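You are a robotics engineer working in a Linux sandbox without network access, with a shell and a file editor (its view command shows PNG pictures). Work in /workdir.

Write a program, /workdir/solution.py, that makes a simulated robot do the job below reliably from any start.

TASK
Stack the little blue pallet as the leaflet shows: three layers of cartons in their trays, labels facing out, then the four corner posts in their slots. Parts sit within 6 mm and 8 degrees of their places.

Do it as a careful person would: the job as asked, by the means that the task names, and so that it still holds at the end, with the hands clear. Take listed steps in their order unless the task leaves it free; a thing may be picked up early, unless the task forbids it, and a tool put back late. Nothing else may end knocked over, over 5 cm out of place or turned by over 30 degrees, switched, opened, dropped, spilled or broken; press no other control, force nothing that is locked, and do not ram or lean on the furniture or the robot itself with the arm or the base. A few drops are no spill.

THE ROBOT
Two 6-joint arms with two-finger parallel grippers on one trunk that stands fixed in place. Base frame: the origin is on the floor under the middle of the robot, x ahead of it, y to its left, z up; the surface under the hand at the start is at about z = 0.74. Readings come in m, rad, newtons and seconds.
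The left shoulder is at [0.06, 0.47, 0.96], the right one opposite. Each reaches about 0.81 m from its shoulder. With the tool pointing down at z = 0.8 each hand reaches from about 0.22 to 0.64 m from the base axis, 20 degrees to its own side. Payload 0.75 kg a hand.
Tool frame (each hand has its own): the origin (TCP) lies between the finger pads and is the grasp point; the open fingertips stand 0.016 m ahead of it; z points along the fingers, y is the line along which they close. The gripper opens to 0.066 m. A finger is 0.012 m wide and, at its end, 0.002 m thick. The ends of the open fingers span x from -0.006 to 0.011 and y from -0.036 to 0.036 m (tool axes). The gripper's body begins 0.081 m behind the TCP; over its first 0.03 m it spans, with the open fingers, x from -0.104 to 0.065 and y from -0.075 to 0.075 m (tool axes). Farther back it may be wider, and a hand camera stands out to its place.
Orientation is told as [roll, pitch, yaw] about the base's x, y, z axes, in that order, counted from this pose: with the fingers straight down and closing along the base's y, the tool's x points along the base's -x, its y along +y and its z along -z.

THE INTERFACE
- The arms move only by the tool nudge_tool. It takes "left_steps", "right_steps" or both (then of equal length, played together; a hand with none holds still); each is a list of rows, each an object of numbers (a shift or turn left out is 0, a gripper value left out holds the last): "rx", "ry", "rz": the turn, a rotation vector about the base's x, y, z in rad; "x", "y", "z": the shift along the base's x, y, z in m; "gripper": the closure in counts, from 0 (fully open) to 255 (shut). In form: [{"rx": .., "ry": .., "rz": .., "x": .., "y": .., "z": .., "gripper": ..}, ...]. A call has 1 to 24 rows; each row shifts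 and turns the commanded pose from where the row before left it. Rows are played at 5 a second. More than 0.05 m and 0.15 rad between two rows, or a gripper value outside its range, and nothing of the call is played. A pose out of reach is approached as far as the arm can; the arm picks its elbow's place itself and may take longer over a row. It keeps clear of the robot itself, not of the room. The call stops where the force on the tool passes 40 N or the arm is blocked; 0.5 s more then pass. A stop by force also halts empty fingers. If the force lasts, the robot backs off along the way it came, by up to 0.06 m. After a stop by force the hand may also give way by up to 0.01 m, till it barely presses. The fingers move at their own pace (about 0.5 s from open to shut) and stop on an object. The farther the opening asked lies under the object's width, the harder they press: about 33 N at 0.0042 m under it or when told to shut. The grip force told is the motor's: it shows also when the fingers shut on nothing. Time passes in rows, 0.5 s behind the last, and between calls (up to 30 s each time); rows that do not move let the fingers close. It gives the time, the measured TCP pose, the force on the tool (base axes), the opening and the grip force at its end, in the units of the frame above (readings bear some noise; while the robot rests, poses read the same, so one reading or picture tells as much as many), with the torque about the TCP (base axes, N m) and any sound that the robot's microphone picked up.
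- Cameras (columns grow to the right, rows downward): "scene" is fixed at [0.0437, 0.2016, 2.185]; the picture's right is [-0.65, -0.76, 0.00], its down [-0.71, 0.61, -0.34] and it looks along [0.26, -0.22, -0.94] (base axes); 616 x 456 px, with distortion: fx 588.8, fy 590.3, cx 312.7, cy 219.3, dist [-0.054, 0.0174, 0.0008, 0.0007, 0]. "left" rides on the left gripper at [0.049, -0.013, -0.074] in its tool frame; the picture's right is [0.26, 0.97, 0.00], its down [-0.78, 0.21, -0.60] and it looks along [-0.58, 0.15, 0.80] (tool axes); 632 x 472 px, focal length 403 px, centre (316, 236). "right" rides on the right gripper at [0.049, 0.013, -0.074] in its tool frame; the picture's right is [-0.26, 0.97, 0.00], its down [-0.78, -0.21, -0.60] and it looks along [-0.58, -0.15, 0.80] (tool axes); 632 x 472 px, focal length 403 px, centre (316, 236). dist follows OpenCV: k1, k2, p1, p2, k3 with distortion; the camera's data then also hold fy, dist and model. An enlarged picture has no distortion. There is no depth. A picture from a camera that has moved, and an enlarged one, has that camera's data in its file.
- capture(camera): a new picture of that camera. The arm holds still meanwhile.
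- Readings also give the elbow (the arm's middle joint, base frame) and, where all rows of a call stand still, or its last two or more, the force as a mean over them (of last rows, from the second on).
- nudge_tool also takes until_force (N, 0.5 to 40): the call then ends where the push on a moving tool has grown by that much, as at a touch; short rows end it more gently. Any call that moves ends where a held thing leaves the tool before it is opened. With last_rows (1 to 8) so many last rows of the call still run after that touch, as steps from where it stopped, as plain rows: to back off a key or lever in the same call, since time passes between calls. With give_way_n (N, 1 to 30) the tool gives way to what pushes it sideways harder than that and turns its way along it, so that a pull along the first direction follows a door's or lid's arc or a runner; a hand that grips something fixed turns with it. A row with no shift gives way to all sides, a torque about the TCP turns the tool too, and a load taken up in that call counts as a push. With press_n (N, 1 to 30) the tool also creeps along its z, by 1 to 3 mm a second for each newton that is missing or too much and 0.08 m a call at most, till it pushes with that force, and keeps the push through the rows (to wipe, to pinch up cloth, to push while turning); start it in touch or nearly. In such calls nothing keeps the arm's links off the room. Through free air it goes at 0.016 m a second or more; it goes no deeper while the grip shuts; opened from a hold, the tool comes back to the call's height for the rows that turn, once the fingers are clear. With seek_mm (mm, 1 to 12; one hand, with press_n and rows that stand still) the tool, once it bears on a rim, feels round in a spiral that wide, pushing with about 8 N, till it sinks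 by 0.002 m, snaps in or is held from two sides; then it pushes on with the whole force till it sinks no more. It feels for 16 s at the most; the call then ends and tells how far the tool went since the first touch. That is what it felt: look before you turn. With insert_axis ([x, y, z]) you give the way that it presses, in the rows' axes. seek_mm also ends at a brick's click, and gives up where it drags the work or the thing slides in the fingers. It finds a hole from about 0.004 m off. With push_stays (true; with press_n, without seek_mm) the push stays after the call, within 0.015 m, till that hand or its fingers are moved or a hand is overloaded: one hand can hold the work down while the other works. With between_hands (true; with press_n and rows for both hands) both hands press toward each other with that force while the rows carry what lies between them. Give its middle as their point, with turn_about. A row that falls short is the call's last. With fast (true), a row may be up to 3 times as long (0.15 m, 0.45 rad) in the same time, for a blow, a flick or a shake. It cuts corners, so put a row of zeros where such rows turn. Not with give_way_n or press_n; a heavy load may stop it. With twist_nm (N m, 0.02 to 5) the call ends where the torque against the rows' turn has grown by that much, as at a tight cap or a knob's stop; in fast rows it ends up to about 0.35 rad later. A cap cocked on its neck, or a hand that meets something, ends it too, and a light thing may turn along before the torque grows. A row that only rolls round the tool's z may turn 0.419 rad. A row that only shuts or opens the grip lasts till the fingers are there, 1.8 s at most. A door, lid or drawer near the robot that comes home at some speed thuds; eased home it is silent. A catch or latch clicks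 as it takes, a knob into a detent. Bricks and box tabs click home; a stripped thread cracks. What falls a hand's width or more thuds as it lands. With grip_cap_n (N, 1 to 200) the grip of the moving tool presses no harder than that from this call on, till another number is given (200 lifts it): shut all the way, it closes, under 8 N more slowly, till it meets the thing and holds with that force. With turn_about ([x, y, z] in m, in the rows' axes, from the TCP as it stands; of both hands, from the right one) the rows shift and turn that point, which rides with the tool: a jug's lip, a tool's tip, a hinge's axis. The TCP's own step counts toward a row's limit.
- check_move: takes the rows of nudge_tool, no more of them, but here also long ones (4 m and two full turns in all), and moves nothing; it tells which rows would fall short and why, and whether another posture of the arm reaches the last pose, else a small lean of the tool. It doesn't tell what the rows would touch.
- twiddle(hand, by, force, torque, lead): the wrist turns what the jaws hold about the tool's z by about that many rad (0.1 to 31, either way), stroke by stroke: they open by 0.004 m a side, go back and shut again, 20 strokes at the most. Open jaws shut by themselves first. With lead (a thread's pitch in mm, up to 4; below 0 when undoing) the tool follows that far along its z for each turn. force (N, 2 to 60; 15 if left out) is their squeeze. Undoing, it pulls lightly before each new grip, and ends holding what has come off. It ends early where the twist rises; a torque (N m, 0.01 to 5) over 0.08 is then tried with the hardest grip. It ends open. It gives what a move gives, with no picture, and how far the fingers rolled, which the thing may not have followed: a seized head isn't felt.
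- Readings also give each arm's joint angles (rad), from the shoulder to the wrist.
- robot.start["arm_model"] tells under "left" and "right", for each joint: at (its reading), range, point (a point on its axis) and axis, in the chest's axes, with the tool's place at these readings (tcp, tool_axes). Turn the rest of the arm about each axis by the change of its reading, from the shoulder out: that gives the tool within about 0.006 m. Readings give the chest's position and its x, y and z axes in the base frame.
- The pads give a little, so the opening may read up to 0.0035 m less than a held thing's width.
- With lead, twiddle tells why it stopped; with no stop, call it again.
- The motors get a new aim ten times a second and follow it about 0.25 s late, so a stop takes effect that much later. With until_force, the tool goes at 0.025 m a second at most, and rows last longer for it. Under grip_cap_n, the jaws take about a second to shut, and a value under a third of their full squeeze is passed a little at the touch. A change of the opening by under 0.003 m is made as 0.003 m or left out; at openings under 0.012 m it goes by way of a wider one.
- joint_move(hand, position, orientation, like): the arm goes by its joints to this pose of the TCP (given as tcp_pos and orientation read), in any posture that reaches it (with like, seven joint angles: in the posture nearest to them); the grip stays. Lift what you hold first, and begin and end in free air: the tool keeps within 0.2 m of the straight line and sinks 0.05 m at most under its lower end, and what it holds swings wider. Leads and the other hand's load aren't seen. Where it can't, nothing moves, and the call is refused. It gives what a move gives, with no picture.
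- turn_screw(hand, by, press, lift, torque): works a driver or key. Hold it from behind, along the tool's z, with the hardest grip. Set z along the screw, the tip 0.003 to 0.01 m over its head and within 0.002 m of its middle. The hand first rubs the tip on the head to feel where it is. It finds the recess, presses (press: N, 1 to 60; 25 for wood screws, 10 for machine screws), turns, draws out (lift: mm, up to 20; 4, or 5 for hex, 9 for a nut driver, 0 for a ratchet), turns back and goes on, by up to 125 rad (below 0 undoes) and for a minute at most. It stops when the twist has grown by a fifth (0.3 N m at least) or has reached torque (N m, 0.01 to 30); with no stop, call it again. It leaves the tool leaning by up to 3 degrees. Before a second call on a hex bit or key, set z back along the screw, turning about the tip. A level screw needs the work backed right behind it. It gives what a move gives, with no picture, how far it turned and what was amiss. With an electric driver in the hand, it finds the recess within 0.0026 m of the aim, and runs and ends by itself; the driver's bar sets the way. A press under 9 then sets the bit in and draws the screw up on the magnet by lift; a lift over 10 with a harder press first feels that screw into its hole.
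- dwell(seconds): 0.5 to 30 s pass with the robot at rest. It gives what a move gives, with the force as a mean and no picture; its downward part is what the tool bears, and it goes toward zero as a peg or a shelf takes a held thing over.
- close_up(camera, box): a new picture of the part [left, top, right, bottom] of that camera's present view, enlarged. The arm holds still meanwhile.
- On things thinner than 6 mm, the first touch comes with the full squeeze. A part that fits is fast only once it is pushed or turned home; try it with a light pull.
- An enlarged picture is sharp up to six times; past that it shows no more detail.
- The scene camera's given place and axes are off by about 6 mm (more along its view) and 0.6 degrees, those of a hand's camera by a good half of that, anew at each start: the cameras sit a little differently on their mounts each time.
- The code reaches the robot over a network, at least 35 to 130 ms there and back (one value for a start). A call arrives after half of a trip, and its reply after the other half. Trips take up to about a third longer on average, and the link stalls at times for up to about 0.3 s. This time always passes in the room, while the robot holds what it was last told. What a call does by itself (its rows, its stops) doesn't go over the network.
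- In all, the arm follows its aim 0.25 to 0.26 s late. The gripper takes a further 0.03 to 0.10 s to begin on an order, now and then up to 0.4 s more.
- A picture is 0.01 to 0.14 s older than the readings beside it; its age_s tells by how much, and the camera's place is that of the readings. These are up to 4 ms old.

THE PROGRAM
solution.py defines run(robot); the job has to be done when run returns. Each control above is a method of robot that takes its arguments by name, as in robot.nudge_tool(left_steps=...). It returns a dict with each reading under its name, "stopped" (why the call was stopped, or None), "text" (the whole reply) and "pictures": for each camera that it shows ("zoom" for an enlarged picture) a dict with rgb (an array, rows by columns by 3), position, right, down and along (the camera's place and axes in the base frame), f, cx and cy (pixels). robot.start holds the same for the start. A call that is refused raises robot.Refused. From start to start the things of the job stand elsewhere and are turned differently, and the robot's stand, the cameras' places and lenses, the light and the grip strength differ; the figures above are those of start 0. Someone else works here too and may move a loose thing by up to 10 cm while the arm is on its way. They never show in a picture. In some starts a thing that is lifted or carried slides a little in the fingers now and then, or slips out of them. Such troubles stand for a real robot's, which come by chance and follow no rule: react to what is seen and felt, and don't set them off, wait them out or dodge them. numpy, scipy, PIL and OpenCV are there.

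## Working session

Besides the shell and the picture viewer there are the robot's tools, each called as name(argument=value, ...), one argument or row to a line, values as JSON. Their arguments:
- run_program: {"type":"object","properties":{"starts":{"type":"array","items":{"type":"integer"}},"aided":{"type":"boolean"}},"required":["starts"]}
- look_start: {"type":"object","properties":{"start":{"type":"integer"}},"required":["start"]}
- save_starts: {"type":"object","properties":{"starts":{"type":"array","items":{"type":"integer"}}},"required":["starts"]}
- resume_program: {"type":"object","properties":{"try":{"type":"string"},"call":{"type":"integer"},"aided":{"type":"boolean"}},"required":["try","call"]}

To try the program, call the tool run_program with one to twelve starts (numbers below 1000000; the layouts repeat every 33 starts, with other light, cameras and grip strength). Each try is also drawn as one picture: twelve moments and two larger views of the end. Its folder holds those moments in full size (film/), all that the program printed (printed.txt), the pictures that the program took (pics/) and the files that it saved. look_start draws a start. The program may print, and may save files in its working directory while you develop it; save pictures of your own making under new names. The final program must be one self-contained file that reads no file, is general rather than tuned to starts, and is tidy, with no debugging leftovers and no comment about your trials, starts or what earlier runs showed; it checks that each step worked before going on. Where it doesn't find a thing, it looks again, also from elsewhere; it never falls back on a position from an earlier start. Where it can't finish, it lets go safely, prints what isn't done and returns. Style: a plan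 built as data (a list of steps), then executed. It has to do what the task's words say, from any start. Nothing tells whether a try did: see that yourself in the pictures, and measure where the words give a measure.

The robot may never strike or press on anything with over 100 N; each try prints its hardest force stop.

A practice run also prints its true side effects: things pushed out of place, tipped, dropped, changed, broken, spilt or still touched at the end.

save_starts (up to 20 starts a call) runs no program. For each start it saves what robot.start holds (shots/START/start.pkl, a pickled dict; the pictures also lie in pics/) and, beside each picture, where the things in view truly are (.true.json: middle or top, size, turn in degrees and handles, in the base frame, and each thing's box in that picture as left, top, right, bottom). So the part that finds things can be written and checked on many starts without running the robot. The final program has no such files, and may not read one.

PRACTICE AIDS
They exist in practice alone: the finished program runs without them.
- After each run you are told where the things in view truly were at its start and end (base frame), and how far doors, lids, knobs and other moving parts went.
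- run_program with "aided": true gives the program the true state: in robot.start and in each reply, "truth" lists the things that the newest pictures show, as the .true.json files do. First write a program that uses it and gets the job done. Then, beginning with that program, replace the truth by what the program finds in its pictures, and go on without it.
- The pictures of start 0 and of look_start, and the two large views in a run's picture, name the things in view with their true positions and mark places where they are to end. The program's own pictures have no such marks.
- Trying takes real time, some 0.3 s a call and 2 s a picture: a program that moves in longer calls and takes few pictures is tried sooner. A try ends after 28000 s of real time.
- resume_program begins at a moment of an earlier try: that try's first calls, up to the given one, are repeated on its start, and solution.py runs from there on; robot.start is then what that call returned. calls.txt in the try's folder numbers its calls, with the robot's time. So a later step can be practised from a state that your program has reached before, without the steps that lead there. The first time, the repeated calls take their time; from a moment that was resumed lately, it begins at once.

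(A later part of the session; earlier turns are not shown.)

View /workdir/tmp/a.png

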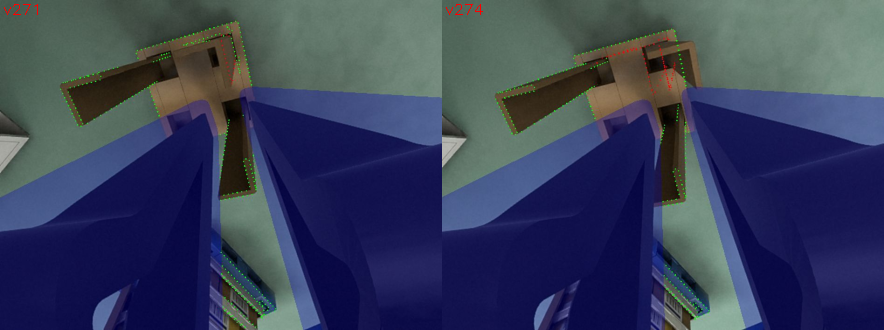

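```bash
cd /workdir; wc -l src/*; cat src/01_geometry.py src/02_shapes.py src/03_belief.py
```

```text
   196 src/01_geometry.py
   203 src/02_shapes.py
   127 src/03_belief.py
   272 src/04_vision.py
    85 src/04z_finder.py
   181 src/05_arm.py
   420 src/06_cell.py
   340 src/07_planner.py
   277 src/08_skills.py
   230 src/09_job.py
  2331 total
"""Stack the model pallet: three trays of four cartons each, then the four corner posts.

One running estimate holds the joint offsets of both arms, the mounts of the cameras and the pose
of every part. Each picture corrects it by matching the edges of known shapes, and every move is
planned and checked against it. The job itself is a list of steps, built in `make_plan`.
"""
import contextlib
import functools
import itertools
from collections import namedtuple

import cv2
import numpy as np
from scipy.linalg import eigh
from scipy.ndimage import gaussian_filter, maximum_filter
from scipy.spatial.transform import Rotation

MM = 0.001
DEG = np.pi / 180
QUARTER = np.pi / 2
X, Y, Z = range(3)
TABLE = 0.74
MAT = ((0.26, 0.93), (-0.60, 0.60))
RANDOM = np.random.default_rng(0)


class Setback(Exception):
    """A step went wrong in a way that another attempt may put right."""


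class GiveUp(Exception):
    """The job cannot be finished."""


# ---------------------------------------------------------------- frames (4 x 4, or stacks of them)

inverse = np.linalg.inv
norm = np.linalg.norm


def turn(axis, angle):
    angle = np.asarray(angle, float)
    frame = np.zeros(angle.shape + (4, 4)) + np.eye(4)
    i, j = (axis + 1) % 3, (axis + 2) % 3
    frame[..., i, i] = frame[..., j, j] = np.cos(angle)
    frame[..., j, i] = np.sin(angle)
    frame[..., i, j] = -np.sin(angle)
    return frame


def shift(x=0.0, y=0.0, z=0.0):
    frame = np.zeros(np.broadcast(x, y, z).shape + (4, 4)) + np.eye(4)
    frame[..., 0, 3], frame[..., 1, 3], frame[..., 2, 3] = x, y, z
    return frame


def compose(rotation, position):
    frame = shift(*np.transpose(position))
    frame[..., :3, :3] = rotation
    return frame


def displace(twist):
    return compose(Rotation.from_rotvec(twist[..., 3:]).as_matrix(), twist[..., :3])


def twist_of(frame):
    return np.r_[frame[:3, 3], Rotation.from_matrix(frame[:3, :3]).as_rotvec()]


def adjoint(frame):
    """Turns a twist in the frame's own axes into one about the origin of its parent."""
    rotation = frame[:3, :3]
    lever = np.cross(frame[:3, 3], rotation.T).T
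    return np.block([[rotation, lever], [np.zeros((3, 3)), rotation]])


def carry(frame, points):
    return points @ np.swapaxes(frame[..., :3, :3], -1, -2) + frame[..., None, :3, 3]


def heading(frame):
    return np.arctan2(frame[1, 0] - frame[0, 1], frame[0, 0] + frame[1, 1])


def lean(frame):
    return np.arccos(np.clip(frame[..., 2, 2], -1, 1))


def upright(x, y, yaw, z=TABLE):
    return shift(x, y, z) @ turn(Z, yaw)


def raised(frame, height):
    return shift(z=height) @ frame


def flattened(frame):
    return upright(frame[0, 3], frame[1, 3], heading(frame))


def levelled(frame, model):
    """A frame given the height and the attitude of a model, keeping its place and heading."""
    return compose((turn(Z, heading(frame @ inverse(model))) @ model)[:3, :3], np.r_[frame[:2, 3], model[Z, 3]])


def apart(a, b):
    """Distance between two frames, seen from above."""
    return norm(a[..., :2, 3] - b[..., :2, 3], axis=-1)


def wrap(angle, period=2 * np.pi):
    return (angle + period / 2) % period - period / 2


def grid(*axes):
    return np.array(list(itertools.product(*axes)), float)


def between(a, b, count):
    """Frames along the straight way from a to b, without a itself."""
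    spin = twist_of(inverse(a) @ b)
    return np.array([a @ displace(spin * k / count) for k in range(1, count + 1)])


# ---------------------------------------------------------------- the arms

DOWN = np.diag([-1.0, 1.0, -1.0, 1.0])
HANDS = {"left": -1, "right": 1}
SHOULDERS = {"left": shift(0.06, 0.47, 0.96), "right": shift(0.06, -0.47, 0.96)}
JOINTS = ((Z, shift()), (Y, shift()), (Y, shift(0.05955, 0, 0.3)), (Z, shift(z=0.3)), (Y, shift()), (Z, shift()))
HAND_LENGTH = 0.1998
UPPER_ARM, ELBOW_BEND, FOREARM = np.hypot(0.05955, 0.3), np.arctan2(0.05955, 0.3), 0.3
JOINT_LOW = np.array([-1.9, -1.6, 0.3, -2.2, 0.2, -2.95])
JOINT_HIGH = np.array([1.9, 1.18, 2.7, 2.2, 2.1, 2.95])
REACH, FULL_STRETCH = 0.594, 0.604
FINGERTIP = np.array([6.0, 0.0, 15.5]) * MM
WIDE_OPEN = 66 * MM


def link_frames(hand, joints, shoulder=None):
    """The frame after each joint, then that of the tool."""
    frames = [SHOULDERS[hand] if shoulder is None else shoulder]
    for i, (axis, link) in enumerate(JOINTS):
        frames.append(frames[-1] @ link @ turn(axis, joints[..., i] * (HANDS[hand] if axis == Z else 1)))
    return frames[1:] + [frames[-1] @ shift(z=HAND_LENGTH)]


def tool_pose(hand, joints):
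    return link_frames(hand, joints)[-1]


def solve_joints(hand, tool):
    """Joint angles with the elbow up, and how far the wrist then is from the shoulder."""
    sign = HANDS[hand]
    wrist = tool[..., :3, 3] - HAND_LENGTH * tool[..., :3, 2] - SHOULDERS[hand][:3, 3]
    span = norm(wrist, axis=-1)
    bend = np.arccos(np.clip((span ** 2 - UPPER_ARM ** 2 - FOREARM ** 2) / (2 * UPPER_ARM * FOREARM), -1, 1))
    waist = np.arctan2(wrist[..., 1], wrist[..., 0])
    shoulder = (np.arctan2(norm(wrist[..., :2], axis=-1), wrist[..., 2]) - ELBOW_BEND
                - np.arctan2(FOREARM * np.sin(bend), UPPER_ARM + FOREARM * np.cos(bend)))
    elbow = bend + ELBOW_BEND
    rest = turn(Y, -shoulder - elbow) @ turn(Z, -waist) @ tool
    joints = [sign * waist, shoulder, elbow, sign * np.arctan2(rest[..., 1, 2], rest[..., 0, 2]),
              np.arccos(np.clip(rest[..., 2, 2], -1, 1)), sign * np.arctan2(rest[..., 2, 1], -rest[..., 2, 0])]
    return np.stack(joints, -1), span


def fingers_at(point, yaw, tilt=0.0, skew=0.0):
    """The tool with its fingertips at a point: tilt is about the closing line, skew across it."""
    return shift(*point) @ turn(Z, yaw) @ turn(X, skew) @ turn(Y, -tilt) @ DOWN @ shift(*-FINGERTIP)


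def camera_mount(hand):
    sign = HANDS[hand]
    axes = np.array([[-0.2561 * sign, 0.9666, 0], [-0.7757, -0.2055 * sign, -0.5967],
                     [-0.5768, -0.1528 * sign, 0.8025]]).T
    return compose(Rotation.from_matrix(axes).as_matrix(), (0.0486, 0.013 * sign, -0.0736))


def finger_points(opening, z=(15.5, 9, 2, -5, -13, -22, -35, -44, -58, -75), across=2):
    """Points on the faces of both fingers, as an array (finger, point, xyz) in the tool frame."""
    stations = [-75, -55, -44, -35, 15.5]
    xs = np.interp(z, stations, [-28, -28, -25, -21, 1]), np.interp(z, stations, [27, 28, 29, 19, 11])
    ys = np.interp(z, stations, [5, 5, 4.5, 4, 0]), np.interp(z, stations, [26, 26, 24, 22, 2])
    finger = np.vstack([np.c_[x, y, z] for x in np.linspace(*xs, across) for y in ys]) * MM + [0, opening / 2, 0]
    return np.array([finger, finger * [1, -1, 1]])


def hand_balls(hand):
    """Balls (xyz, radius) that cover the gripper's body and its cameras, in the tool frame."""
    rail = grid((-14, 14), np.linspace(-64, 64, 7), (-95,), (18,))
    housing = grid((-8,), (0,), (-125, -160, -200), (42,))
    block = grid((-70, -98), (-10, 10), (-105, -128), (21,))
    camera = [(52, 13 * HANDS[hand], -85, 18), (32, 8 * HANDS[hand], -100, 16)]
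    return np.vstack([rail, housing, block, camera]) * MM


# ---------------------------------------------------------------- the parts (mm, origin under the middle)

PAINTS = {"mat": (125, 155, 130), "blue": (80, 125, 190), "hole": (25, 30, 35), "board": (225, 215, 200),
          "brown": (205, 155, 95), "yellow": (225, 190, 75), "tape": (245, 240, 235), "wood": (165, 115, 65)}
LOG_PAINTS = {name: np.log(np.array(rgb) + 12.0) for name, rgb in PAINTS.items()}
DECK, TRAY_FLOOR, CARTON_HEIGHT, POST_LENGTH, SLOT_FLOOR, RACK_FLOOR = 30.0, 3.0, 40.0, 170.0, 8.0, 6.0


class Shape:
    """Painted boxes, the edges to look for, and probes: groups of points whose colour gives it away."""

    def __init__(self, symmetry, mount=shift()):
        self.symmetry, self.mount = symmetry, mount
        self.low, self.high, self.paint = np.zeros((0, 3)), np.zeros((0, 3)), np.zeros((0, 3))
        self.solid, self.edges, self.probes = np.zeros(0, bool), np.zeros((0, 2, 3)), []

    def box(self, corner, opposite, paint, edges="all", solid=True):
        low, high = np.minimum(corner, opposite) * MM, np.maximum(corner, opposite) * MM
        self.low, self.high = np.vstack([self.low, low]), np.vstack([self.high, high])
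        self.paint, self.solid = np.vstack([self.paint, LOG_PAINTS[paint]]), np.append(self.solid, solid)
        for a, b in itertools.combinations(grid(*zip(low, high)), 2):
            if np.count_nonzero(a != b) == 1 and (edges == "all" or edges == "top" and a[Z] == high[Z]):
                self.edges = np.concatenate([self.edges, carry(self.mount, np.array([a, b]))[None]])

    def probe(self, colour, points, copies=1, present=True):
        for k in range(copies):
            frame = turn(Z, 2 * np.pi * k / copies) @ self.mount
            self.probes.append((colour, present, carry(frame, points * MM)))

    def outline(self, spacing=0.02):
        """Points along the edges of the solid boxes."""
        points = []
        for low, high in zip(self.low[self.solid], self.high[self.solid]):
            axes = [np.linspace(a, b, int(np.ceil((b - a) / spacing)) + 1) for a, b in zip(low, high)]
            points += [p for p in grid(*axes) if np.count_nonzero((p == low) | (p == high)) >= 2]
        return carry(self.mount, np.array(points))

    def corners(self):
        return carry(self.mount, grid(*zip(self.low.min(0), self.high.max(0))))


def pallet_shape():
    shape = Shape(4)
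    shape.box((-84, -84, 0), (84, 84, DECK), "blue", "top")
    holes = [((x - 3, 10), (x + 3, 44)) for x in (12, 26, 40)]
    holes += [((53.4, 72.4), (76.6, 76.6)), ((72.4, 53.4), (76.6, 76.6))]
    for (a, b), mirror in itertools.product(holes, grid((-1, 1), (-1, 1))):
        shape.box((*a * mirror, DECK - 1), (*b * mirror, DECK + 0.02), "hole", "top", solid=False)
    shape.probe("blue", grid(np.linspace(-76, 76, 7), (80,), (DECK,)), copies=4)
    shape.probe("blue", grid(np.linspace(-76, 76, 7), (99,), (DECK / 2,)), copies=4, present=False)
    return shape


def tray_shape():
    shape = Shape(4)
    shape.box((-70.5, -70.5, 0), (70.5, 70.5, TRAY_FLOOR), "board", None)
    for side in (-1, 1):
        shape.box((-70.5, 68 * side, 0), (70.5, 70.5 * side, 14), "board")
        shape.box((68 * side, -70.5, 0), (70.5 * side, 70.5, 14), "board")
    lowest_inside = (shape.edges[:, :, Z].max(1) == 0) & (np.abs(shape.edges[:, :, :2]).max(1).min(1) < 70 * MM)
    shape.edges = shape.edges[~lowest_inside]
    shape.probe("white", grid((10, 40, 64), (25, 64), (8,)), copies=4)
    shape.probe("white", grid(np.linspace(-64, 64, 7), (81,), (7,)), copies=4, present=False)
    return shape


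def carton_shape(colour):
    shape = Shape(2)
    shape.box((-41.9, -21.55, 0.1), (41.9, 21.55, CARTON_HEIGHT - 0.1), colour)
    for face, tab in ((0, 12), (CARTON_HEIGHT, CARTON_HEIGHT - 12)):
        shape.box((-42.3, -7.5, tab), (42.3, 7.5, face), "tape", solid=False)
    shape.probe("white", grid((8, 18, 28, 38), (-3, 3), (CARTON_HEIGHT,)), copies=2)
    for side in (-15, 15):
        shape.probe(colour, grid((8, 18, 28, 38), (side,), (CARTON_HEIGHT,)), copies=2)
    return shape


def post_shape():
    """The origin is at the foot's rounded outer corner; the legs run along -x and -y."""
    shape = Shape(1)
    shape.box((-22, -3, 0), (-1.5, 0, POST_LENGTH), "wood")
    shape.box((-3, -22, 0), (0, -1.5, POST_LENGTH), "wood")
    return shape


def rack_shape():
    shape = Shape(4)
    shape.box((-50, -50, 0), (50, 50, 27.5), "wood")
    shape.probe("brown", grid((0, 22, 45), (10, 45), (27.5,)), copies=4)
    shape.probe("card", np.vstack([grid((31,), (40,), (70, 110, 160)), grid((40,), (31,), (70, 110, 160))]), 4)
    ring = grid(np.linspace(-45, 45, 4), (-62, 62), (14,))
    shape.probe("brown", np.vstack([ring, ring[:, [1, 0, 2]]]), present=False)
    return shape


def leaflet_shape():
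    """The origin is under the middle of the lower edge; the sheet leans back along +x."""
    shape = Shape(1, turn(Y, 30 * DEG))
    shape.box((0, -210, 2), (3, 210, 299), "board")
    shape.edges = shape.edges[shape.edges[:, :, Z].min(1) < 0.1]
    for side in (-1, 1):
        for present, margin in ((True, -7), (False, 12)):
            shape.probe("white", grid((0,), side * np.linspace(20, 200, 6), (2 - margin,)), present=present)
            shape.probe("white", grid((0,), (side * (210 + margin),), np.linspace(15, 120, 5)), present=present)
    return shape


def tower_shape():
    """The room that the finished stack takes up."""
    shape = Shape(4)
    shape.box((-77, -77, 0), (77, 77, SLOT_FLOOR + POST_LENGTH), "wood")
    return shape


def furniture_shape():
    """The table and the platform that carries the arms, in the base frame."""
    shape = Shape(1)
    shape.box((-1500, -2000, 0), (2500, 2000, TABLE / MM), "mat", None)
    shape.box((-500, -620, 0), (195, 620, 850), "hole", None)
    return shape


TOWER, FURNITURE = tower_shape(), furniture_shape()
SHAPES = {"pallet": pallet_shape(), "tray": tray_shape(), "brown": carton_shape("brown"),
          "yellow": carton_shape("yellow"), "post": post_shape(), "rack": rack_shape(), "leaflet": leaflet_shape()}
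OUTLINES = {kind: shape.outline() for kind, shape in SHAPES.items()}
CARTONS = ("brown", "yellow")
INVENTORY = {"pallet": 1, "leaflet": 1, "rack": 1, "tray": 3, "yellow": 4, "brown": 8}


def stances(kind, *ranks):
    """The ways of resting on the table, given as turns and grouped by how many moves it takes to stand upright."""
    return [[raised(frame, -carry(frame, OUTLINES[kind])[:, Z].min()) for frame in rank] for rank in [[shift()], *ranks]]


STANCES = {"tray": stances("tray"),
           "post": stances("post", turn(Y, QUARTER) @ turn(Z, np.array([0, -90, 135]) * DEG)),
           **dict.fromkeys(CARTONS, stances("brown", turn(Y, [QUARTER, -QUARTER]), turn(X, np.arange(1, 4) * QUARTER)))}
TURNED_OVER = {kind: shift(z=SHAPES[kind].high[:, Z].max()) @ turn(Z, QUARTER * (kind == "post")) @ turn(X, np.pi)
               for kind in STANCES}


def stance_of(kind, pose, tolerance=2.5 * MM):
    """The rank of a pose's stance, and the pose laid flat in it. What is askew or on top of something ranks last."""
    for rank, group in enumerate(STANCES.get(kind, [])):
        for flat in (levelled(pose, raised(stance, TABLE)) for stance in group):
            gaps = carry(flat - pose, OUTLINES[kind])[:, Z]
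            if np.sqrt(np.mean(gaps ** 2)) < tolerance and lean(flat @ inverse(pose)) < 15 * DEG:
                return rank, flat
    return len(STANCES.get(kind, [])), pose


def cast(origin, rays, scene):
    """Depth and expected log colour of what the rays meet in a scene of (shape, pose) pairs."""
    depth = np.where(rays[:, Z] < -1e-6, (TABLE - 1e-4 - origin[Z]) / np.minimum(rays[:, Z], -1e-6), 9.0)
    colour = np.tile(LOG_PAINTS["mat"], (len(rays), 1))
    for shape, pose in scene:
        pose = pose @ shape.mount
        start, along = (origin - pose[:3, 3]) @ pose[:3, :3], rays @ pose[:3, :3] + 1e-12
        bounds = (shape.low.min(0) - start) / along, (shape.high.max(0) - start) / along
        near = np.nonzero(np.minimum(*bounds).max(1) < np.maximum(*bounds).min(1))[0]
        if len(near) == 0:
            continue
        slabs = (shape.low - start) / along[near, None], (shape.high - start) / along[near, None]
        entries = np.minimum(*slabs)
        entry = entries.max(2)
        entry[(entry >= np.maximum(*slabs).min(2)) | (entry <= 0)] = np.inf
        box, rows = entry.argmin(1), np.arange(len(near))
        axis = entries[rows, box].argmax(1)
        facing_up = np.clip(-np.sign(along[near, axis]) * pose[Z, axis], 0, 1)
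        hit = entry[rows, box] < depth[near]
        depth[near[hit]] = entry[rows, box][hit]
        colour[near[hit]] = (shape.paint[box] + 0.45 * (facing_up[:, None] - 1))[hit]
    return depth, colour


class Obstacles:
    """The solid boxes of a scene, for measuring clearances."""

    def __init__(self, scene, furniture=True):
        frames, halves = [], []
        for shape, pose in [(FURNITURE, shift())] * furniture + list(scene):
            for low, high in zip(shape.low[shape.solid], shape.high[shape.solid]):
                frames.append(pose @ shape.mount @ shift(*(low + high) / 2))
                halves.append((high - low) / 2)
        self.frames, self.halves = np.reshape(frames, (-1, 4, 4)), np.reshape(halves, (-1, 3))

    def clearance(self, points, radii=0.0, limit=0.05):
        """Least distance from each set of balls (..., ball, xyz) to any box, up to a limit."""
        columns, radii = points.reshape(-1, 3).T.copy(), np.broadcast_to(radii, points.shape[:-1]).ravel()
        least = np.full(len(radii), limit)
        extents = (np.abs(self.frames[:, :3, :3]) @ self.halves[..., None]) + limit + radii.max(initial=0)
        for frame, half, extent in zip(self.frames, self.halves, extents):
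            near = np.nonzero(np.abs(columns[X] - frame[X, 3]) < extent[X])[0]
            for axis in (Y, Z):
                near = near[np.abs(columns[axis, near] - frame[axis, 3]) < extent[axis]]
            if len(near):
                beyond = np.abs(frame[:3, :3].T @ (columns[:, near] - frame[:3, 3:])) - half[:, None]
                distance = norm(np.maximum(beyond, 0), axis=0) + np.minimum(beyond.max(0), 0)
                least[near] = np.minimum(least[near], distance - radii[near])
        return least.reshape(points.shape[:-1]).min(-1)


# ---------------------------------------------------------------- the estimate

LABEL_SURE = 1.0


def doubt(across, up, tip, yaw):
    """Standard deviations of a pose, from mm and degrees."""
    return np.array([across * MM, across * MM, up * MM, tip * DEG, tip * DEG, yaw * DEG])


class Belief:
    """An iterated Kalman filter over poses, six numbers to a node."""

    def __init__(self):
        self.nodes, self.covariance = [], np.zeros((0, 0))

    def add(self, node):
        self.nodes.append(node)
        self.covariance = np.pad(self.covariance, (0, 6))
        return slice(len(self.covariance) - 6, len(self.covariance))

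    def sensitivity(self, camera, body):
        """How the body seems to move, in its own axes, with each number of the estimate."""
        return adjoint(inverse(body.pose())) @ (body.jacobian() - camera.jacobian())

    def spread(self, camera, body):
        sensitivity = self.sensitivity(camera, body)
        return sensitivity @ self.covariance @ sensitivity.T

    def update(self, camera, body, seen, information, pull):
        """Takes in a body's pose in the camera frame, with the weight and pull of the edges there."""
        total = np.zeros(len(self.covariance))
        for _ in range(3):
            sensitivity = self.sensitivity(camera, body)
            miss = twist_of(inverse(body.pose()) @ camera.pose() @ seen) + sensitivity @ total
            shared = self.covariance @ sensitivity.T
            gain = shared @ inverse(np.eye(6) + information @ sensitivity @ shared)
            step = gain @ (information @ miss + pull) - total
            total += step
            for node in self.nodes:
                node.correct(step[node.slot])
        self.covariance -= gain @ information @ shared.T
        self.covariance = (self.covariance + self.covariance.T) / 2


class Node:
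    """An uncertain pose, given in the frame of its parent (None: the base frame)."""

    def __init__(self, belief, parent, local, deviation):
        self.belief, self.slot = belief, belief.add(self)
        self.attach(parent, local, deviation)

    def attach(self, parent, local, deviation):
        self.parent, self.local = parent, local
        self.belief.covariance[self.slot, :] = self.belief.covariance[:, self.slot] = 0
        self.loosen(deviation)

    def loosen(self, deviation, pivot=shift()):
        root = adjoint(pivot) * deviation
        self.belief.covariance[self.slot, self.slot] += root @ root.T

    def pose(self):
        return self.local if self.parent is None else self.parent.pose() @ self.local

    def own_twists(self):
        return adjoint(self.pose())

    def jacobian(self):
        jacobian = np.zeros((6, len(self.belief.covariance))) if self.parent is None else self.parent.jacobian()
        jacobian[:, self.slot] = self.own_twists()
        return jacobian

    def correct(self, step):
        if step.any():
            self.local = self.local @ displace(step)


class Body(Node):
    """A part. For a carton, `label` is the evidence that its label is on the +y side rather than -y,
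    and `upside` that its top is on the +z side."""

    def __init__(self, belief, kind, parent, local, deviation):
        super().__init__(belief, parent, local, deviation)
        self.kind, self.label, self.upside = kind, 0.0, np.inf
        self.lost, self.strayed, self.searched, self.misses = False, False, False, 0

    def loosen(self, deviation, pivot=None):
        """Without a pivot, the deviations are along and about the axes of the base."""
        super().loosen(deviation, compose(self.pose()[:3, :3].T, np.zeros(3)) if pivot is None else pivot)

    @property
    def shape(self):
        return SHAPES[self.kind]

    def in_hand(self):
        return self.parent is not None and not isinstance(self.parent, Body)

    def is_read(self):
        return self.kind not in CARTONS or min(abs(self.label), self.upside) >= LABEL_SURE

    def stance(self):
        """0 unless the body has fallen; the higher, the more it takes to right it."""
        return stance_of(self.kind, self.pose())[0] if self.parent is None else 0

    def turn_over(self):
        """Takes the other end of a loose post or carton for its top."""
        self.attach(None, self.pose() @ TURNED_OVER[self.kind], doubt(2, 0.5, 0.5, 2))
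        self.label, self.upside = -self.label, -self.upside

    def centre(self):
        return carry(self.pose(), self.shape.corners()).mean(0)

    def column(self):
        """The body, the one that it rests on, and so on downward."""
        return [self] + (self.parent.column() if isinstance(self.parent, Body) else [])

    def seat(self):
        """The pose in the frame of the lowest body of its column."""
        return inverse(self.column()[-1].pose()) @ self.pose()

    def nearest_twin(self, pose):
        """Of the poses that look like this one, that which is turned least from the body's own."""
        period = 2 * np.pi / self.shape.symmetry
        twist = heading(inverse(self.pose()) @ pose)
        return pose @ turn(Z, wrap(twist, period) - twist)
```

```bash
cd /workdir; cat src/04_vision.py src/04z_finder.py
```

```text
# ---------------------------------------------------------------- pictures

OPPONENT = np.array([[1 / 3, 1 / 3, 1 / 3], [2.0, -2.0, 0.0], [1.2, 1.2, -2.4]])
CHROMA = np.array([[1.0, -1.0, 0.0], [0.5, 0.5, -1.0], [1 / 3, 1 / 3, 1 / 3]])
Samples = namedtuple("Samples", "points tangents contrast strength weight length")
Match = namedtuple("Match", "pose information pull share support length surprise")


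def camera_pose(picture):
    axes = np.array([picture["right"], picture["down"], picture["along"]]).T
    return compose(Rotation.from_matrix(axes).as_matrix(), picture["position"])


def best_twist(tables, spread):
    """The twist within a spread that lays most edge points on edges, by the cross-entropy method."""
    score, travel = map(np.vstack, zip(*tables))
    reach, rows = score.shape[1] // 2, np.arange(len(score))
    best, root, prior = np.zeros(6), np.linalg.cholesky(spread) * 1.2, inverse(spread)
    for _ in range(3 + 2 * len(tables)):
        twists = best + np.vstack([np.zeros(6), RANDOM.standard_normal((60 * reach + 200, 6)) @ root.T])
        columns = np.clip(np.rint(twists @ travel.T).astype(int) + reach, 0, 2 * reach)
        merit = 80 * score[rows, columns].sum(1) - 0.5 * (twists @ prior * twists).sum(1)
        elite = twists[np.argsort(-merit)[:25]]
        best, root = elite[0], np.linalg.cholesky(0.7 * np.cov(elite.T) + 1e-4 * spread)
    return best


class View:
    """One undistorted picture, taken by a camera that is a node of the estimate."""

    def __init__(self, picture, camera):
        self.camera, self.rgb = camera, np.asarray(picture["rgb"])
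        self.focal, self.middle = picture["f"], np.array([picture["cx"], picture["cy"]]) - 0.5
        self.size = np.array(self.rgb.shape[1::-1])
        self.light = cv2.GaussianBlur((self.rgb.astype(np.float32) + 12) ** 2, (0, 0), 0.6)
        self.hidden = np.zeros(self.rgb.shape[:2], np.uint8)
        self.tints = self.colours = None

    def freeze(self):
        """Keeps the camera's pose as it is known now, so that the picture still serves when the arm has moved."""
        self.camera = Node(Belief(), None, self.camera.pose(), np.zeros(6))

    def project(self, points):
        local = carry(inverse(self.camera.pose()), points)
        return self.middle + self.focal * local[..., :2] / np.maximum(local[..., 2:], 1e-3), local[..., 2]

    def rays(self, pixels):
        return np.c_[(pixels - self.middle) / self.focal, np.ones(len(pixels))] @ self.camera.pose()[:3, :3].T

    def lookup(self, image, pixels):
        index = np.clip(np.rint(pixels), 0, self.size - 1).astype(int)
        return image[index[..., 1], index[..., 0]]

    def shows(self, pixels):
        inside = ((pixels > 3) & (pixels < self.size - 4)).all(-1)
        return inside & (self.lookup(self.hidden, pixels) == 0)

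    def frames(self, body):
        pixels, depth = self.project(carry(body.pose(), OUTLINES[body.kind]))
        return np.mean(self.shows(pixels) & (depth > 0)) > 0.1

    def in_sight(self, points, scene):
        pixels, depth = self.project(points)
        met = cast(self.camera.pose()[:3, 3], self.rays(pixels), scene)[0]
        return self.shows(pixels) & (met > depth - 3 * MM)

    def hide_hull(self, points, margin):
        pixels, depth = self.project(points)
        hull = cv2.convexHull(np.clip(pixels[depth > 0.004], -9000, 9000).astype(np.int32))
        cv2.fillConvexPoly(self.hidden, hull, 1)
        cv2.polylines(self.hidden, [hull], True, 1, 2 * margin)

    def hide_balls(self, points, radii):
        for pixel, depth, radius in zip(*self.project(points), radii):
            if depth > 0.05 and np.abs(pixel).max() < 5000:
                cv2.circle(self.hidden, (int(pixel[0]), int(pixel[1])), int(self.focal * radius / depth), 1, -1)

    # Edges

    def edge_samples(self, shape, pose, others):
        """Points on those edges of a shape that should show, with the contrast expected across them."""
        ends = self.project(carry(pose, shape.edges.reshape(-1, 3)))[0].reshape(-1, 2, 2)
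        lengths = np.minimum(norm(ends[:, 1] - ends[:, 0], axis=1), 600)
        counts = (lengths / max(6.0, lengths.sum() / 600)).astype(int)
        if counts.sum() < 8:
            return None
        edge = np.repeat(np.arange(len(counts)), counts)
        part = (np.arange(len(edge)) - (np.cumsum(counts) - counts)[edge] + 0.5) / counts[edge]
        span = shape.edges[edge, 1] - shape.edges[edge, 0]
        points, tangents = shape.edges[edge, 0] + part[:, None] * span, span / norm(span, axis=1, keepdims=True)
        pixels, normals, _, depth = self.linearise(points, tangents, pose)
        rays = self.rays(np.vstack([pixels + aside * normals for aside in (0.3, -0.3, 0.03, -0.03)]))
        met, colour = cast(self.camera.pose()[:3, 3], rays, others + [(shape, pose)])
        contrast = np.subtract(*np.split(colour @ OPPONENT.T, 4)[:2])
        strength = norm(contrast, axis=1)
        keep = (self.shows(pixels) & (depth > 0.02) & (strength > 0.15)
                & (np.abs(np.minimum(*np.split(met, 4)[2:]) - depth) < MM + 0.006 * depth))
        if keep.sum() < 8:
            return None
        bias = 0.3 ** 2 + (0.25 * MM * self.focal / depth[keep]) ** 2
        weight = 1 / (0.4 ** 2 + bias * np.bincount(edge[keep])[edge[keep]] / 2)
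        return Samples(points[keep], tangents[keep], contrast[keep] / strength[keep, None], strength[keep],
                       weight, (norm(span, axis=1) / counts[edge])[keep])

    def linearise(self, points, tangents, pose):
        """Pixels and normals of edge points, and their travel along the normal for a twist of the body."""
        relative = inverse(self.camera.pose()) @ pose
        local, along = carry(relative, points), tangents @ relative[:3, :3].T
        depth = np.maximum(local[:, 2:], 1e-3)
        slope = local[:, :2] / depth
        direction = along[:, :2] - slope * along[:, 2:]
        normals = direction[:, ::-1] * [1, -1] / (norm(direction, axis=1, keepdims=True) + 1e-9)
        push = (np.c_[normals, -(normals * slope).sum(1)] * self.focal / depth) @ relative[:3, :3]
        return self.middle + self.focal * slope, normals, np.c_[push, np.cross(points, push)], local[:, 2]

    def gradients(self, samples, pixels, normals, reach, step):
        """The expected kind of contrast at offsets from -reach to reach across each edge point."""
        offsets = np.arange(-reach - 1, reach + 1.01, step)
        line = pixels[:, None] + offsets[None, :, None] * normals[:, None]
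        light = 0
        for aside in (-1.5, 0, 1.5):
            at = (line + aside * normals[:, None, ::-1] * [-1, 1]).astype(np.float32)
            light = light + cv2.remap(self.light, at, None, cv2.INTER_LINEAR, borderMode=cv2.BORDER_REPLICATE)
        light = light / light.mean(1, keepdims=True) if step < 1 else np.log(light)
        gap = round(2 / step)
        return np.einsum("ntc,nc->nt", light[:, gap:] - light[:, :-gap], samples.contrast @ OPPONENT) / 2

    def edge_scores(self, samples, pose, reach):
        """How well each offset suits each edge point, and the point's travel for a twist of the body."""
        pixels, normals, travel, _ = self.linearise(samples.points, samples.tangents, pose)
        slope = self.gradients(samples, pixels, normals, reach, 1)
        score = np.clip(slope / (np.abs(slope) + 0.15 * samples.strength[:, None] + 0.03), 0, 1).astype(np.float32)
        slack = 1 + 2 * (reach // 25)
        score = cv2.GaussianBlur(cv2.dilate(score, np.ones((1, slack))), (0, 1), 0.6 + reach / 30)
        score *= (np.sqrt(samples.weight) / np.sqrt(samples.weight).sum())[:, None]
        return score, travel

    def match(self, shape, expected, spread, others, guess=None, max_reach=60):
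        """Fits a shape near its expected pose or, within the same spread, near a rough guess."""
        pose, scope = expected, spread
        if guess is not None:
            sight = carry(inverse(guess), self.camera.pose()[None, :3, 3])[0]
            weight = np.diag([1, 1, 1, 0, 0, (5 * MM / (6 * DEG)) ** 2]) / (5 * MM) ** 2
            weight[:3, :3] -= np.outer(sight, sight) / (norm(sight) * 5 * MM) ** 2
            scope = inverse(inverse(spread) + weight)
            away = twist_of(inverse(guess) @ expected)
            pose = guess @ displace(away - scope @ weight @ away)
        for _ in range(3):
            samples = self.edge_samples(shape, pose, others)
            if samples is None:
                return None
            travel = self.linearise(samples.points, samples.tangents, pose)[2]
            reach = int(3 * np.sqrt(np.percentile((travel @ scope * travel).sum(1), 90)))
            if reach > 1.5 * max_reach:
                return None
            if reach <= 3:
                break
            pose = pose @ displace(best_twist([self.edge_scores(samples, pose, min(reach, max_reach))], scope))
            scope = inverse(inverse(scope) + travel.T @ travel / len(travel) / (reach / 14) ** 2)
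        return self.refine(shape, pose, expected, inverse(spread), samples, others)

    def refine(self, shape, pose, expected, prior, samples, others):
        for reach in (4, 3, 2.5):
            if reach == 3:
                samples = self.edge_samples(shape, pose, others) or samples
            pixels, normals, travel, depth = self.linearise(samples.points, samples.tangents, pose)
            slope = self.gradients(samples, pixels, normals, reach, 0.5)
            peak, rows = np.clip(slope.argmax(1), 1, slope.shape[1] - 2), np.arange(len(slope))
            before, top, after = (slope[rows, peak + k] for k in (-1, 0, 1))
            fraction = np.clip(0.5 * (before - after) / np.minimum(before - 2 * top + after, -1e-6), -1, 1)
            offset = (peak + fraction) / 2 - reach
            found = (top > 0.04 + 0.05 * samples.strength) & (np.abs(offset) < reach - 0.5)
            slack = np.hypot(0.6, 0.25 * MM * self.focal / depth)
            away, step = twist_of(inverse(expected) @ pose), np.zeros(6)
            for _ in range(5):
                weighted = travel.T * (found * samples.weight / (1 + ((offset - travel @ step) / slack) ** 2))
                step = np.linalg.solve(weighted @ travel + prior, weighted @ offset - prior @ away)
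            pose = pose @ displace(step)
        rest = offset - travel @ step
        agree = found & (np.abs(rest) < 2 * slack)
        floor = np.diag(doubt(1, 1, 1, 1) ** -2)
        held, possible = ((travel.T * samples.weight * chosen) @ travel + floor for chosen in (agree, 1))
        share = (np.sqrt(samples.weight) * agree).sum() / np.sqrt(samples.weight).sum()
        return Match(pose, weighted @ travel, weighted @ rest, share, eigh(held, possible, eigvals_only=True)[0],
                     samples.length.sum(), (away + step) @ prior @ (away + step))

    # Colours

    def mat_tint(self):
        """The commonest colour where the mat should be, as red-green, yellow-blue and brightness."""
        pixels = self.project(grid(np.arange(0.28, 0.7, 0.006), np.arange(-0.55, 0.55, 0.006), (TABLE,)))[0]
        light = self.lookup(self.light, pixels[self.shows(pixels)])
        tints = np.log(light[light.max(1) > 60 ** 2]) / 2 @ CHROMA.T
        tints = tints[np.abs(tints[:, 1] - np.median(tints[:, 1])) < 0.15]
        return np.median(tints[tints[:, 0] < np.percentile(tints[:, 0], 10) + 0.08], axis=0)

    def classify(self, mat):
        self.tints = np.log(self.light) / 2 @ CHROMA.T - mat
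        red, yellow, bright = np.moveaxis(self.tints, -1, 0)
        glare = self.rgb.min(2) > 225
        card = (yellow > 0.23) & (red > 0.15) & ~glare
        lemon = yellow - red / 2 > 0.41
        self.colours = {"white": glare | (red > 0.1) & (np.abs(yellow - 0.02) < 0.2) & (bright > -0.45),
                        "card": card, "brown": card & ~lemon, "yellow": card & lemon,
                        "blue": (yellow < -0.28) & (red < 0.1),
                        "mat": (np.abs(red) < 0.07) & (np.abs(yellow) < 0.15) & ~glare}

    def vacancy(self, shape, pose, others):
        """The share of a shape's image that shows the bare mat instead."""
        corners = np.clip(self.project(carry(pose, shape.corners()))[0], 0, self.size)
        pixels = grid(*np.linspace(corners.min(0), corners.max(0), 18).T)
        eye, rays = self.camera.pose()[:3, 3], self.rays(pixels)
        own = self.shows(pixels) & (cast(eye, rays, [(shape, pose)])[0] < cast(eye, rays, others)[0])
        return np.count_nonzero(self.lookup(self.colours["mat"], pixels[own])) / (own.sum() + 20)

    def probe_scores(self, probes, poses):
        shares, seen = [], 0
        for colour, present, points in probes:
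            pixels = self.project(carry(poses, points))[0]
            shown = self.shows(pixels)
            hits = shown & (self.lookup(self.colours[colour], pixels) == present)
            shares.append((hits.sum(1) + 0.3) / (shown.sum(1) + 0.5))
            seen = seen + shown.mean(1) / len(probes)
        return np.where(seen > 0.6, 0.7 * np.mean(shares, 0) + 0.3 * np.min(shares, 0), 0)

    def detect(self, kind, area=MAT, least=0.68):
        """Rough poses of everything on the table that has the colours of this kind, best first."""
        shape = SHAPES[kind]
        pitch = 4 * MM if kind in CARTONS else 6 * MM
        places = grid(*(np.arange(low, high, pitch) for low, high in area), (TABLE,))
        colour, _, points = shape.probes[0]
        hub = np.array([0, 0, points[:, Z].mean()])
        crowd = cv2.blur(self.colours[colour].astype(np.float32), (9, 9))
        ring = hub + carry(turn(Z, np.arange(4) * QUARTER), (points.mean(0) - hub)[None])[:, 0] * (kind == "pallet")
        pixels = self.project(places[:, None] + ring)[0]
        places = places[(self.shows(pixels) & (self.lookup(crowd, pixels) > 0.2)).sum(1) >= 2]
        yaws = np.arange(-21, 22, 3) if kind == "leaflet" else np.arange(0, 360 / shape.symmetry, 7.5)
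        found = []
        for yaw in yaws * DEG:
            poses = upright(places[:, X], places[:, Y], yaw)
            poses = poses[self.probe_scores(shape.probes[:1] + shape.probes[-1:], poses) > 0.3]
            found += [pair for pair in zip(self.probe_scores(shape.probes, poses), poses) if pair[0] > least]
        chosen = []
        for _, pose in sorted(found, key=lambda pair: -pair[0]):
            if all(apart(pose, other) > 0.04 for other in chosen):
                chosen.append(pose)
        return chosen

    def label_evidence(self, pose, scene):
        """Two numbers for a carton: the first is positive if the label shows on its +y side or is missing from
        its -y side, the second if the label's blue bar is on its +z side."""
        eye = carry(inverse(pose), self.camera.pose()[None, :3, 3])[0] - [0, 0, 20 * MM]
        side = np.sign(eye[Y])
        facing = (abs(eye[Y]) - 22 * MM) / norm(eye)
        height = facing * 24 * MM * self.focal / norm(eye)

        def yellowness(along, up):
            points = carry(pose, grid(along, (22 * side,), up) * MM)
            shown = self.in_sight(points, scene)
            return np.median(self.lookup(self.tints[..., 1], self.project(points[shown])[0])) if shown.mean() > 0.3 else np.nan

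        if facing < 0.2 or height < 5:
            return 0.0, 0.0
        label, weight = np.linspace(-15, 15, 7), min(height / 10, 2.0)
        middle, flank = (yellowness(along, (13, 18, 23, 28)) for along in (label, (-35, -31, -27, 27, 31, 35)))
        if flank > 0.25 and middle / flank < 0.55:
            rows = np.array([[yellowness(label, (20 + way * z,)) for z in (6, 7.5, 9)] for way in (-1, 1)])
            blueness = np.subtract(*rows.min(1))
            return side * weight, np.sign(blueness) * weight if abs(blueness) > 0.15 and height > 8 else 0.0
        return -side * weight if flank > 0.25 and middle / flank > 0.8 else 0.0, 0.0


# ---------------------------------------------------------------- finding a part in any attitude

VOXEL, VOXELS = 4 * MM, np.array([120, 120, 62])
COLOURS = {"tray": {"white": 1}, "post": {"card": 1}, **{colour: {colour: 1, "white": 0.25} for colour in CARTONS}}
ROLLS = {"tray": turn(Z, np.array([0, -8, 8]) * DEG), "post": turn(Z, np.arange(0, 360, 45) * DEG),
         **dict.fromkeys(CARTONS, turn(X, np.arange(0, 180, 30) * DEG))}


def evidence(view, kind, scene, points):
    """For points in space: 1 where a picture shows a kind's colours that the known scene does not explain,
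    -1 where it shows other colours, and about 0 where it cannot tell."""
    eye, coarse = view.camera.pose()[:3, 3], np.mgrid[:view.size[Y]:2, :view.size[X]:2]
    rays = view.rays(coarse[::-1].reshape(2, -1).T)
    met, paint = cast(eye, rays, scene)
    red, yellow, _ = CHROMA @ paint.T
    ground, (low, high) = (eye + met[:, None] * rays)[:, :2], np.transpose(MAT)
    pale = (red > 0) & (yellow < 0.3) | ((ground < low) | (ground > high)).any(1)
    gain = np.full(coarse.shape[1:], -1.0)
    for colour, weight in COLOURS[kind].items():
        explained = (pale if colour == "white" else yellow > 0.3).reshape(gain.shape)
        shown = view.colours[colour][::2, ::2]
        gain = np.maximum(gain, np.where(shown, weight * (1 - 0.85 * maximum_filter(explained, 3)), -1))
    pixels, depth = view.project(points)
    cells = tuple(np.clip(np.rint(pixels / 2).astype(int)[:, ::-1], 0, np.array(gain.shape) - 1).T)
    visible = view.shows(pixels) & (depth > 0.05) & (depth < met.reshape(gain.shape)[cells] + VOXEL)
    return maximum_filter(gain, 3)[cells] * visible


def rough_poses(views, kind, scene, last):
    """The poses near a part's last one that cover the most evidence of it, by an evolution strategy:
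    one for a part that has tumbled and one for a part that has not, the better one first."""
    hub = OUTLINES[kind].mean(0)
    middle = carry(last, hub[None])[0, :2]
    corner = np.r_[middle - VOXEL * VOXELS[:2] / 2, TABLE - 2 * VOXEL]
    voxels = corner + VOXEL * np.indices(VOXELS).reshape(3, -1).T
    heat = np.mean([evidence(view, kind, scene, voxels) for view in views], 0)
    heat -= 0.5 * (voxels[:, Z] - TABLE) + 2 * norm(voxels[:, :2] - middle, axis=1) ** 2
    heat = gaussian_filter(heat.reshape(VOXELS), 0.7, mode="constant", cval=-3)
    chance = np.maximum(gaussian_filter(heat, 2), 1e-3).ravel() ** 4
    points = RANDOM.permutation(np.vstack([OUTLINES[kind] - hub, 0.6 * (OUTLINES[kind] - hub)]))[:150]
    found = []
    for places, scatter, freedom in ((RANDOM.choice(voxels, 15000, p=chance / chance.sum()), doubt(0, 0, 180, 180), 1),
                                     (RANDOM.uniform(0, 0.17, (15000, 1)) * [0, 0, 1] + np.r_[middle, TABLE],
                                      doubt(25, 0, 4, 8), [0.5, 0.5, 0.5, 0.1, 0.1, 0.2])):
        poses = compose(last[:3, :3], places) @ displace(RANDOM.standard_normal((len(places), 6)) * scatter)
        for size in np.geomspace(1, 0.05, 14):
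            cells = np.clip(np.rint((carry(poses, points) - corner) / VOXEL).astype(int), 0, VOXELS - 1)
            merit = heat[tuple(cells.T)].mean(0)
            elite = poses[np.argsort(-merit)[:100]]
            changes = displace(RANDOM.standard_normal((4000, 6)) * size * 4 * vagueness(kind) * freedom)
            poses = np.concatenate([elite, np.repeat(elite, 40, 0) @ changes])
        found.append((merit.max(), elite[0] @ shift(*-hub)))
    return [pose for merit, pose in sorted(found, key=lambda pair: -pair[0]) if merit > 0.02]


def vagueness(kind):
    """Deviations about a part's middle, each of which moves its outline by a voxel."""
    squares = OUTLINES[kind].var(0)
    return VOXEL * np.r_[np.ones(3), (squares.sum() - squares) ** -0.5]


def traced_pose(views, kind, scene, roughs):
    """Fits a part to the edges in all pictures at once, trying each roll about its axis and favouring poses that
    rest on the table. Returns the share of its edges that the pictures bear out, and the pose."""
    shape, hub, fits = SHAPES[kind], shift(*OUTLINES[kind].mean(0)), [(0, None)]
    spread = adjoint(hub) * vagueness(kind) ** 2 @ adjoint(hub).T

    def agreement(pose):
        matches = filter(None, (view.match(shape, pose, spread / 16, scene) for view in views))
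        shares = [match.share for match in matches]
        return sum(shares) / max(len(shares), 2)

    for pose in (rough @ hub @ roll @ inverse(hub) for rough in roughs for roll in ROLLS[kind]):
        pose = pose @ TURNED_OVER[kind] if pose[Z, Z] < 0 else pose
        for reach, size in ((24, 1), (18, 0.6), (12, 0.25)):
            tables = [view.edge_scores(samples, pose, reach) for view in views
                      if (samples := view.edge_samples(shape, pose, scene)) is not None]
            pose = pose @ displace(best_twist(tables, size ** 2 * spread)) if tables else pose
        rank, flat = stance_of(kind, pose, 6 * MM)
        fits.append((agreement(pose), pose))
        if rank < len(STANCES[kind]):
            fits.append((agreement(flat) + 0.1, flat))
    return max(fits, key=lambda fit: fit[0])
```

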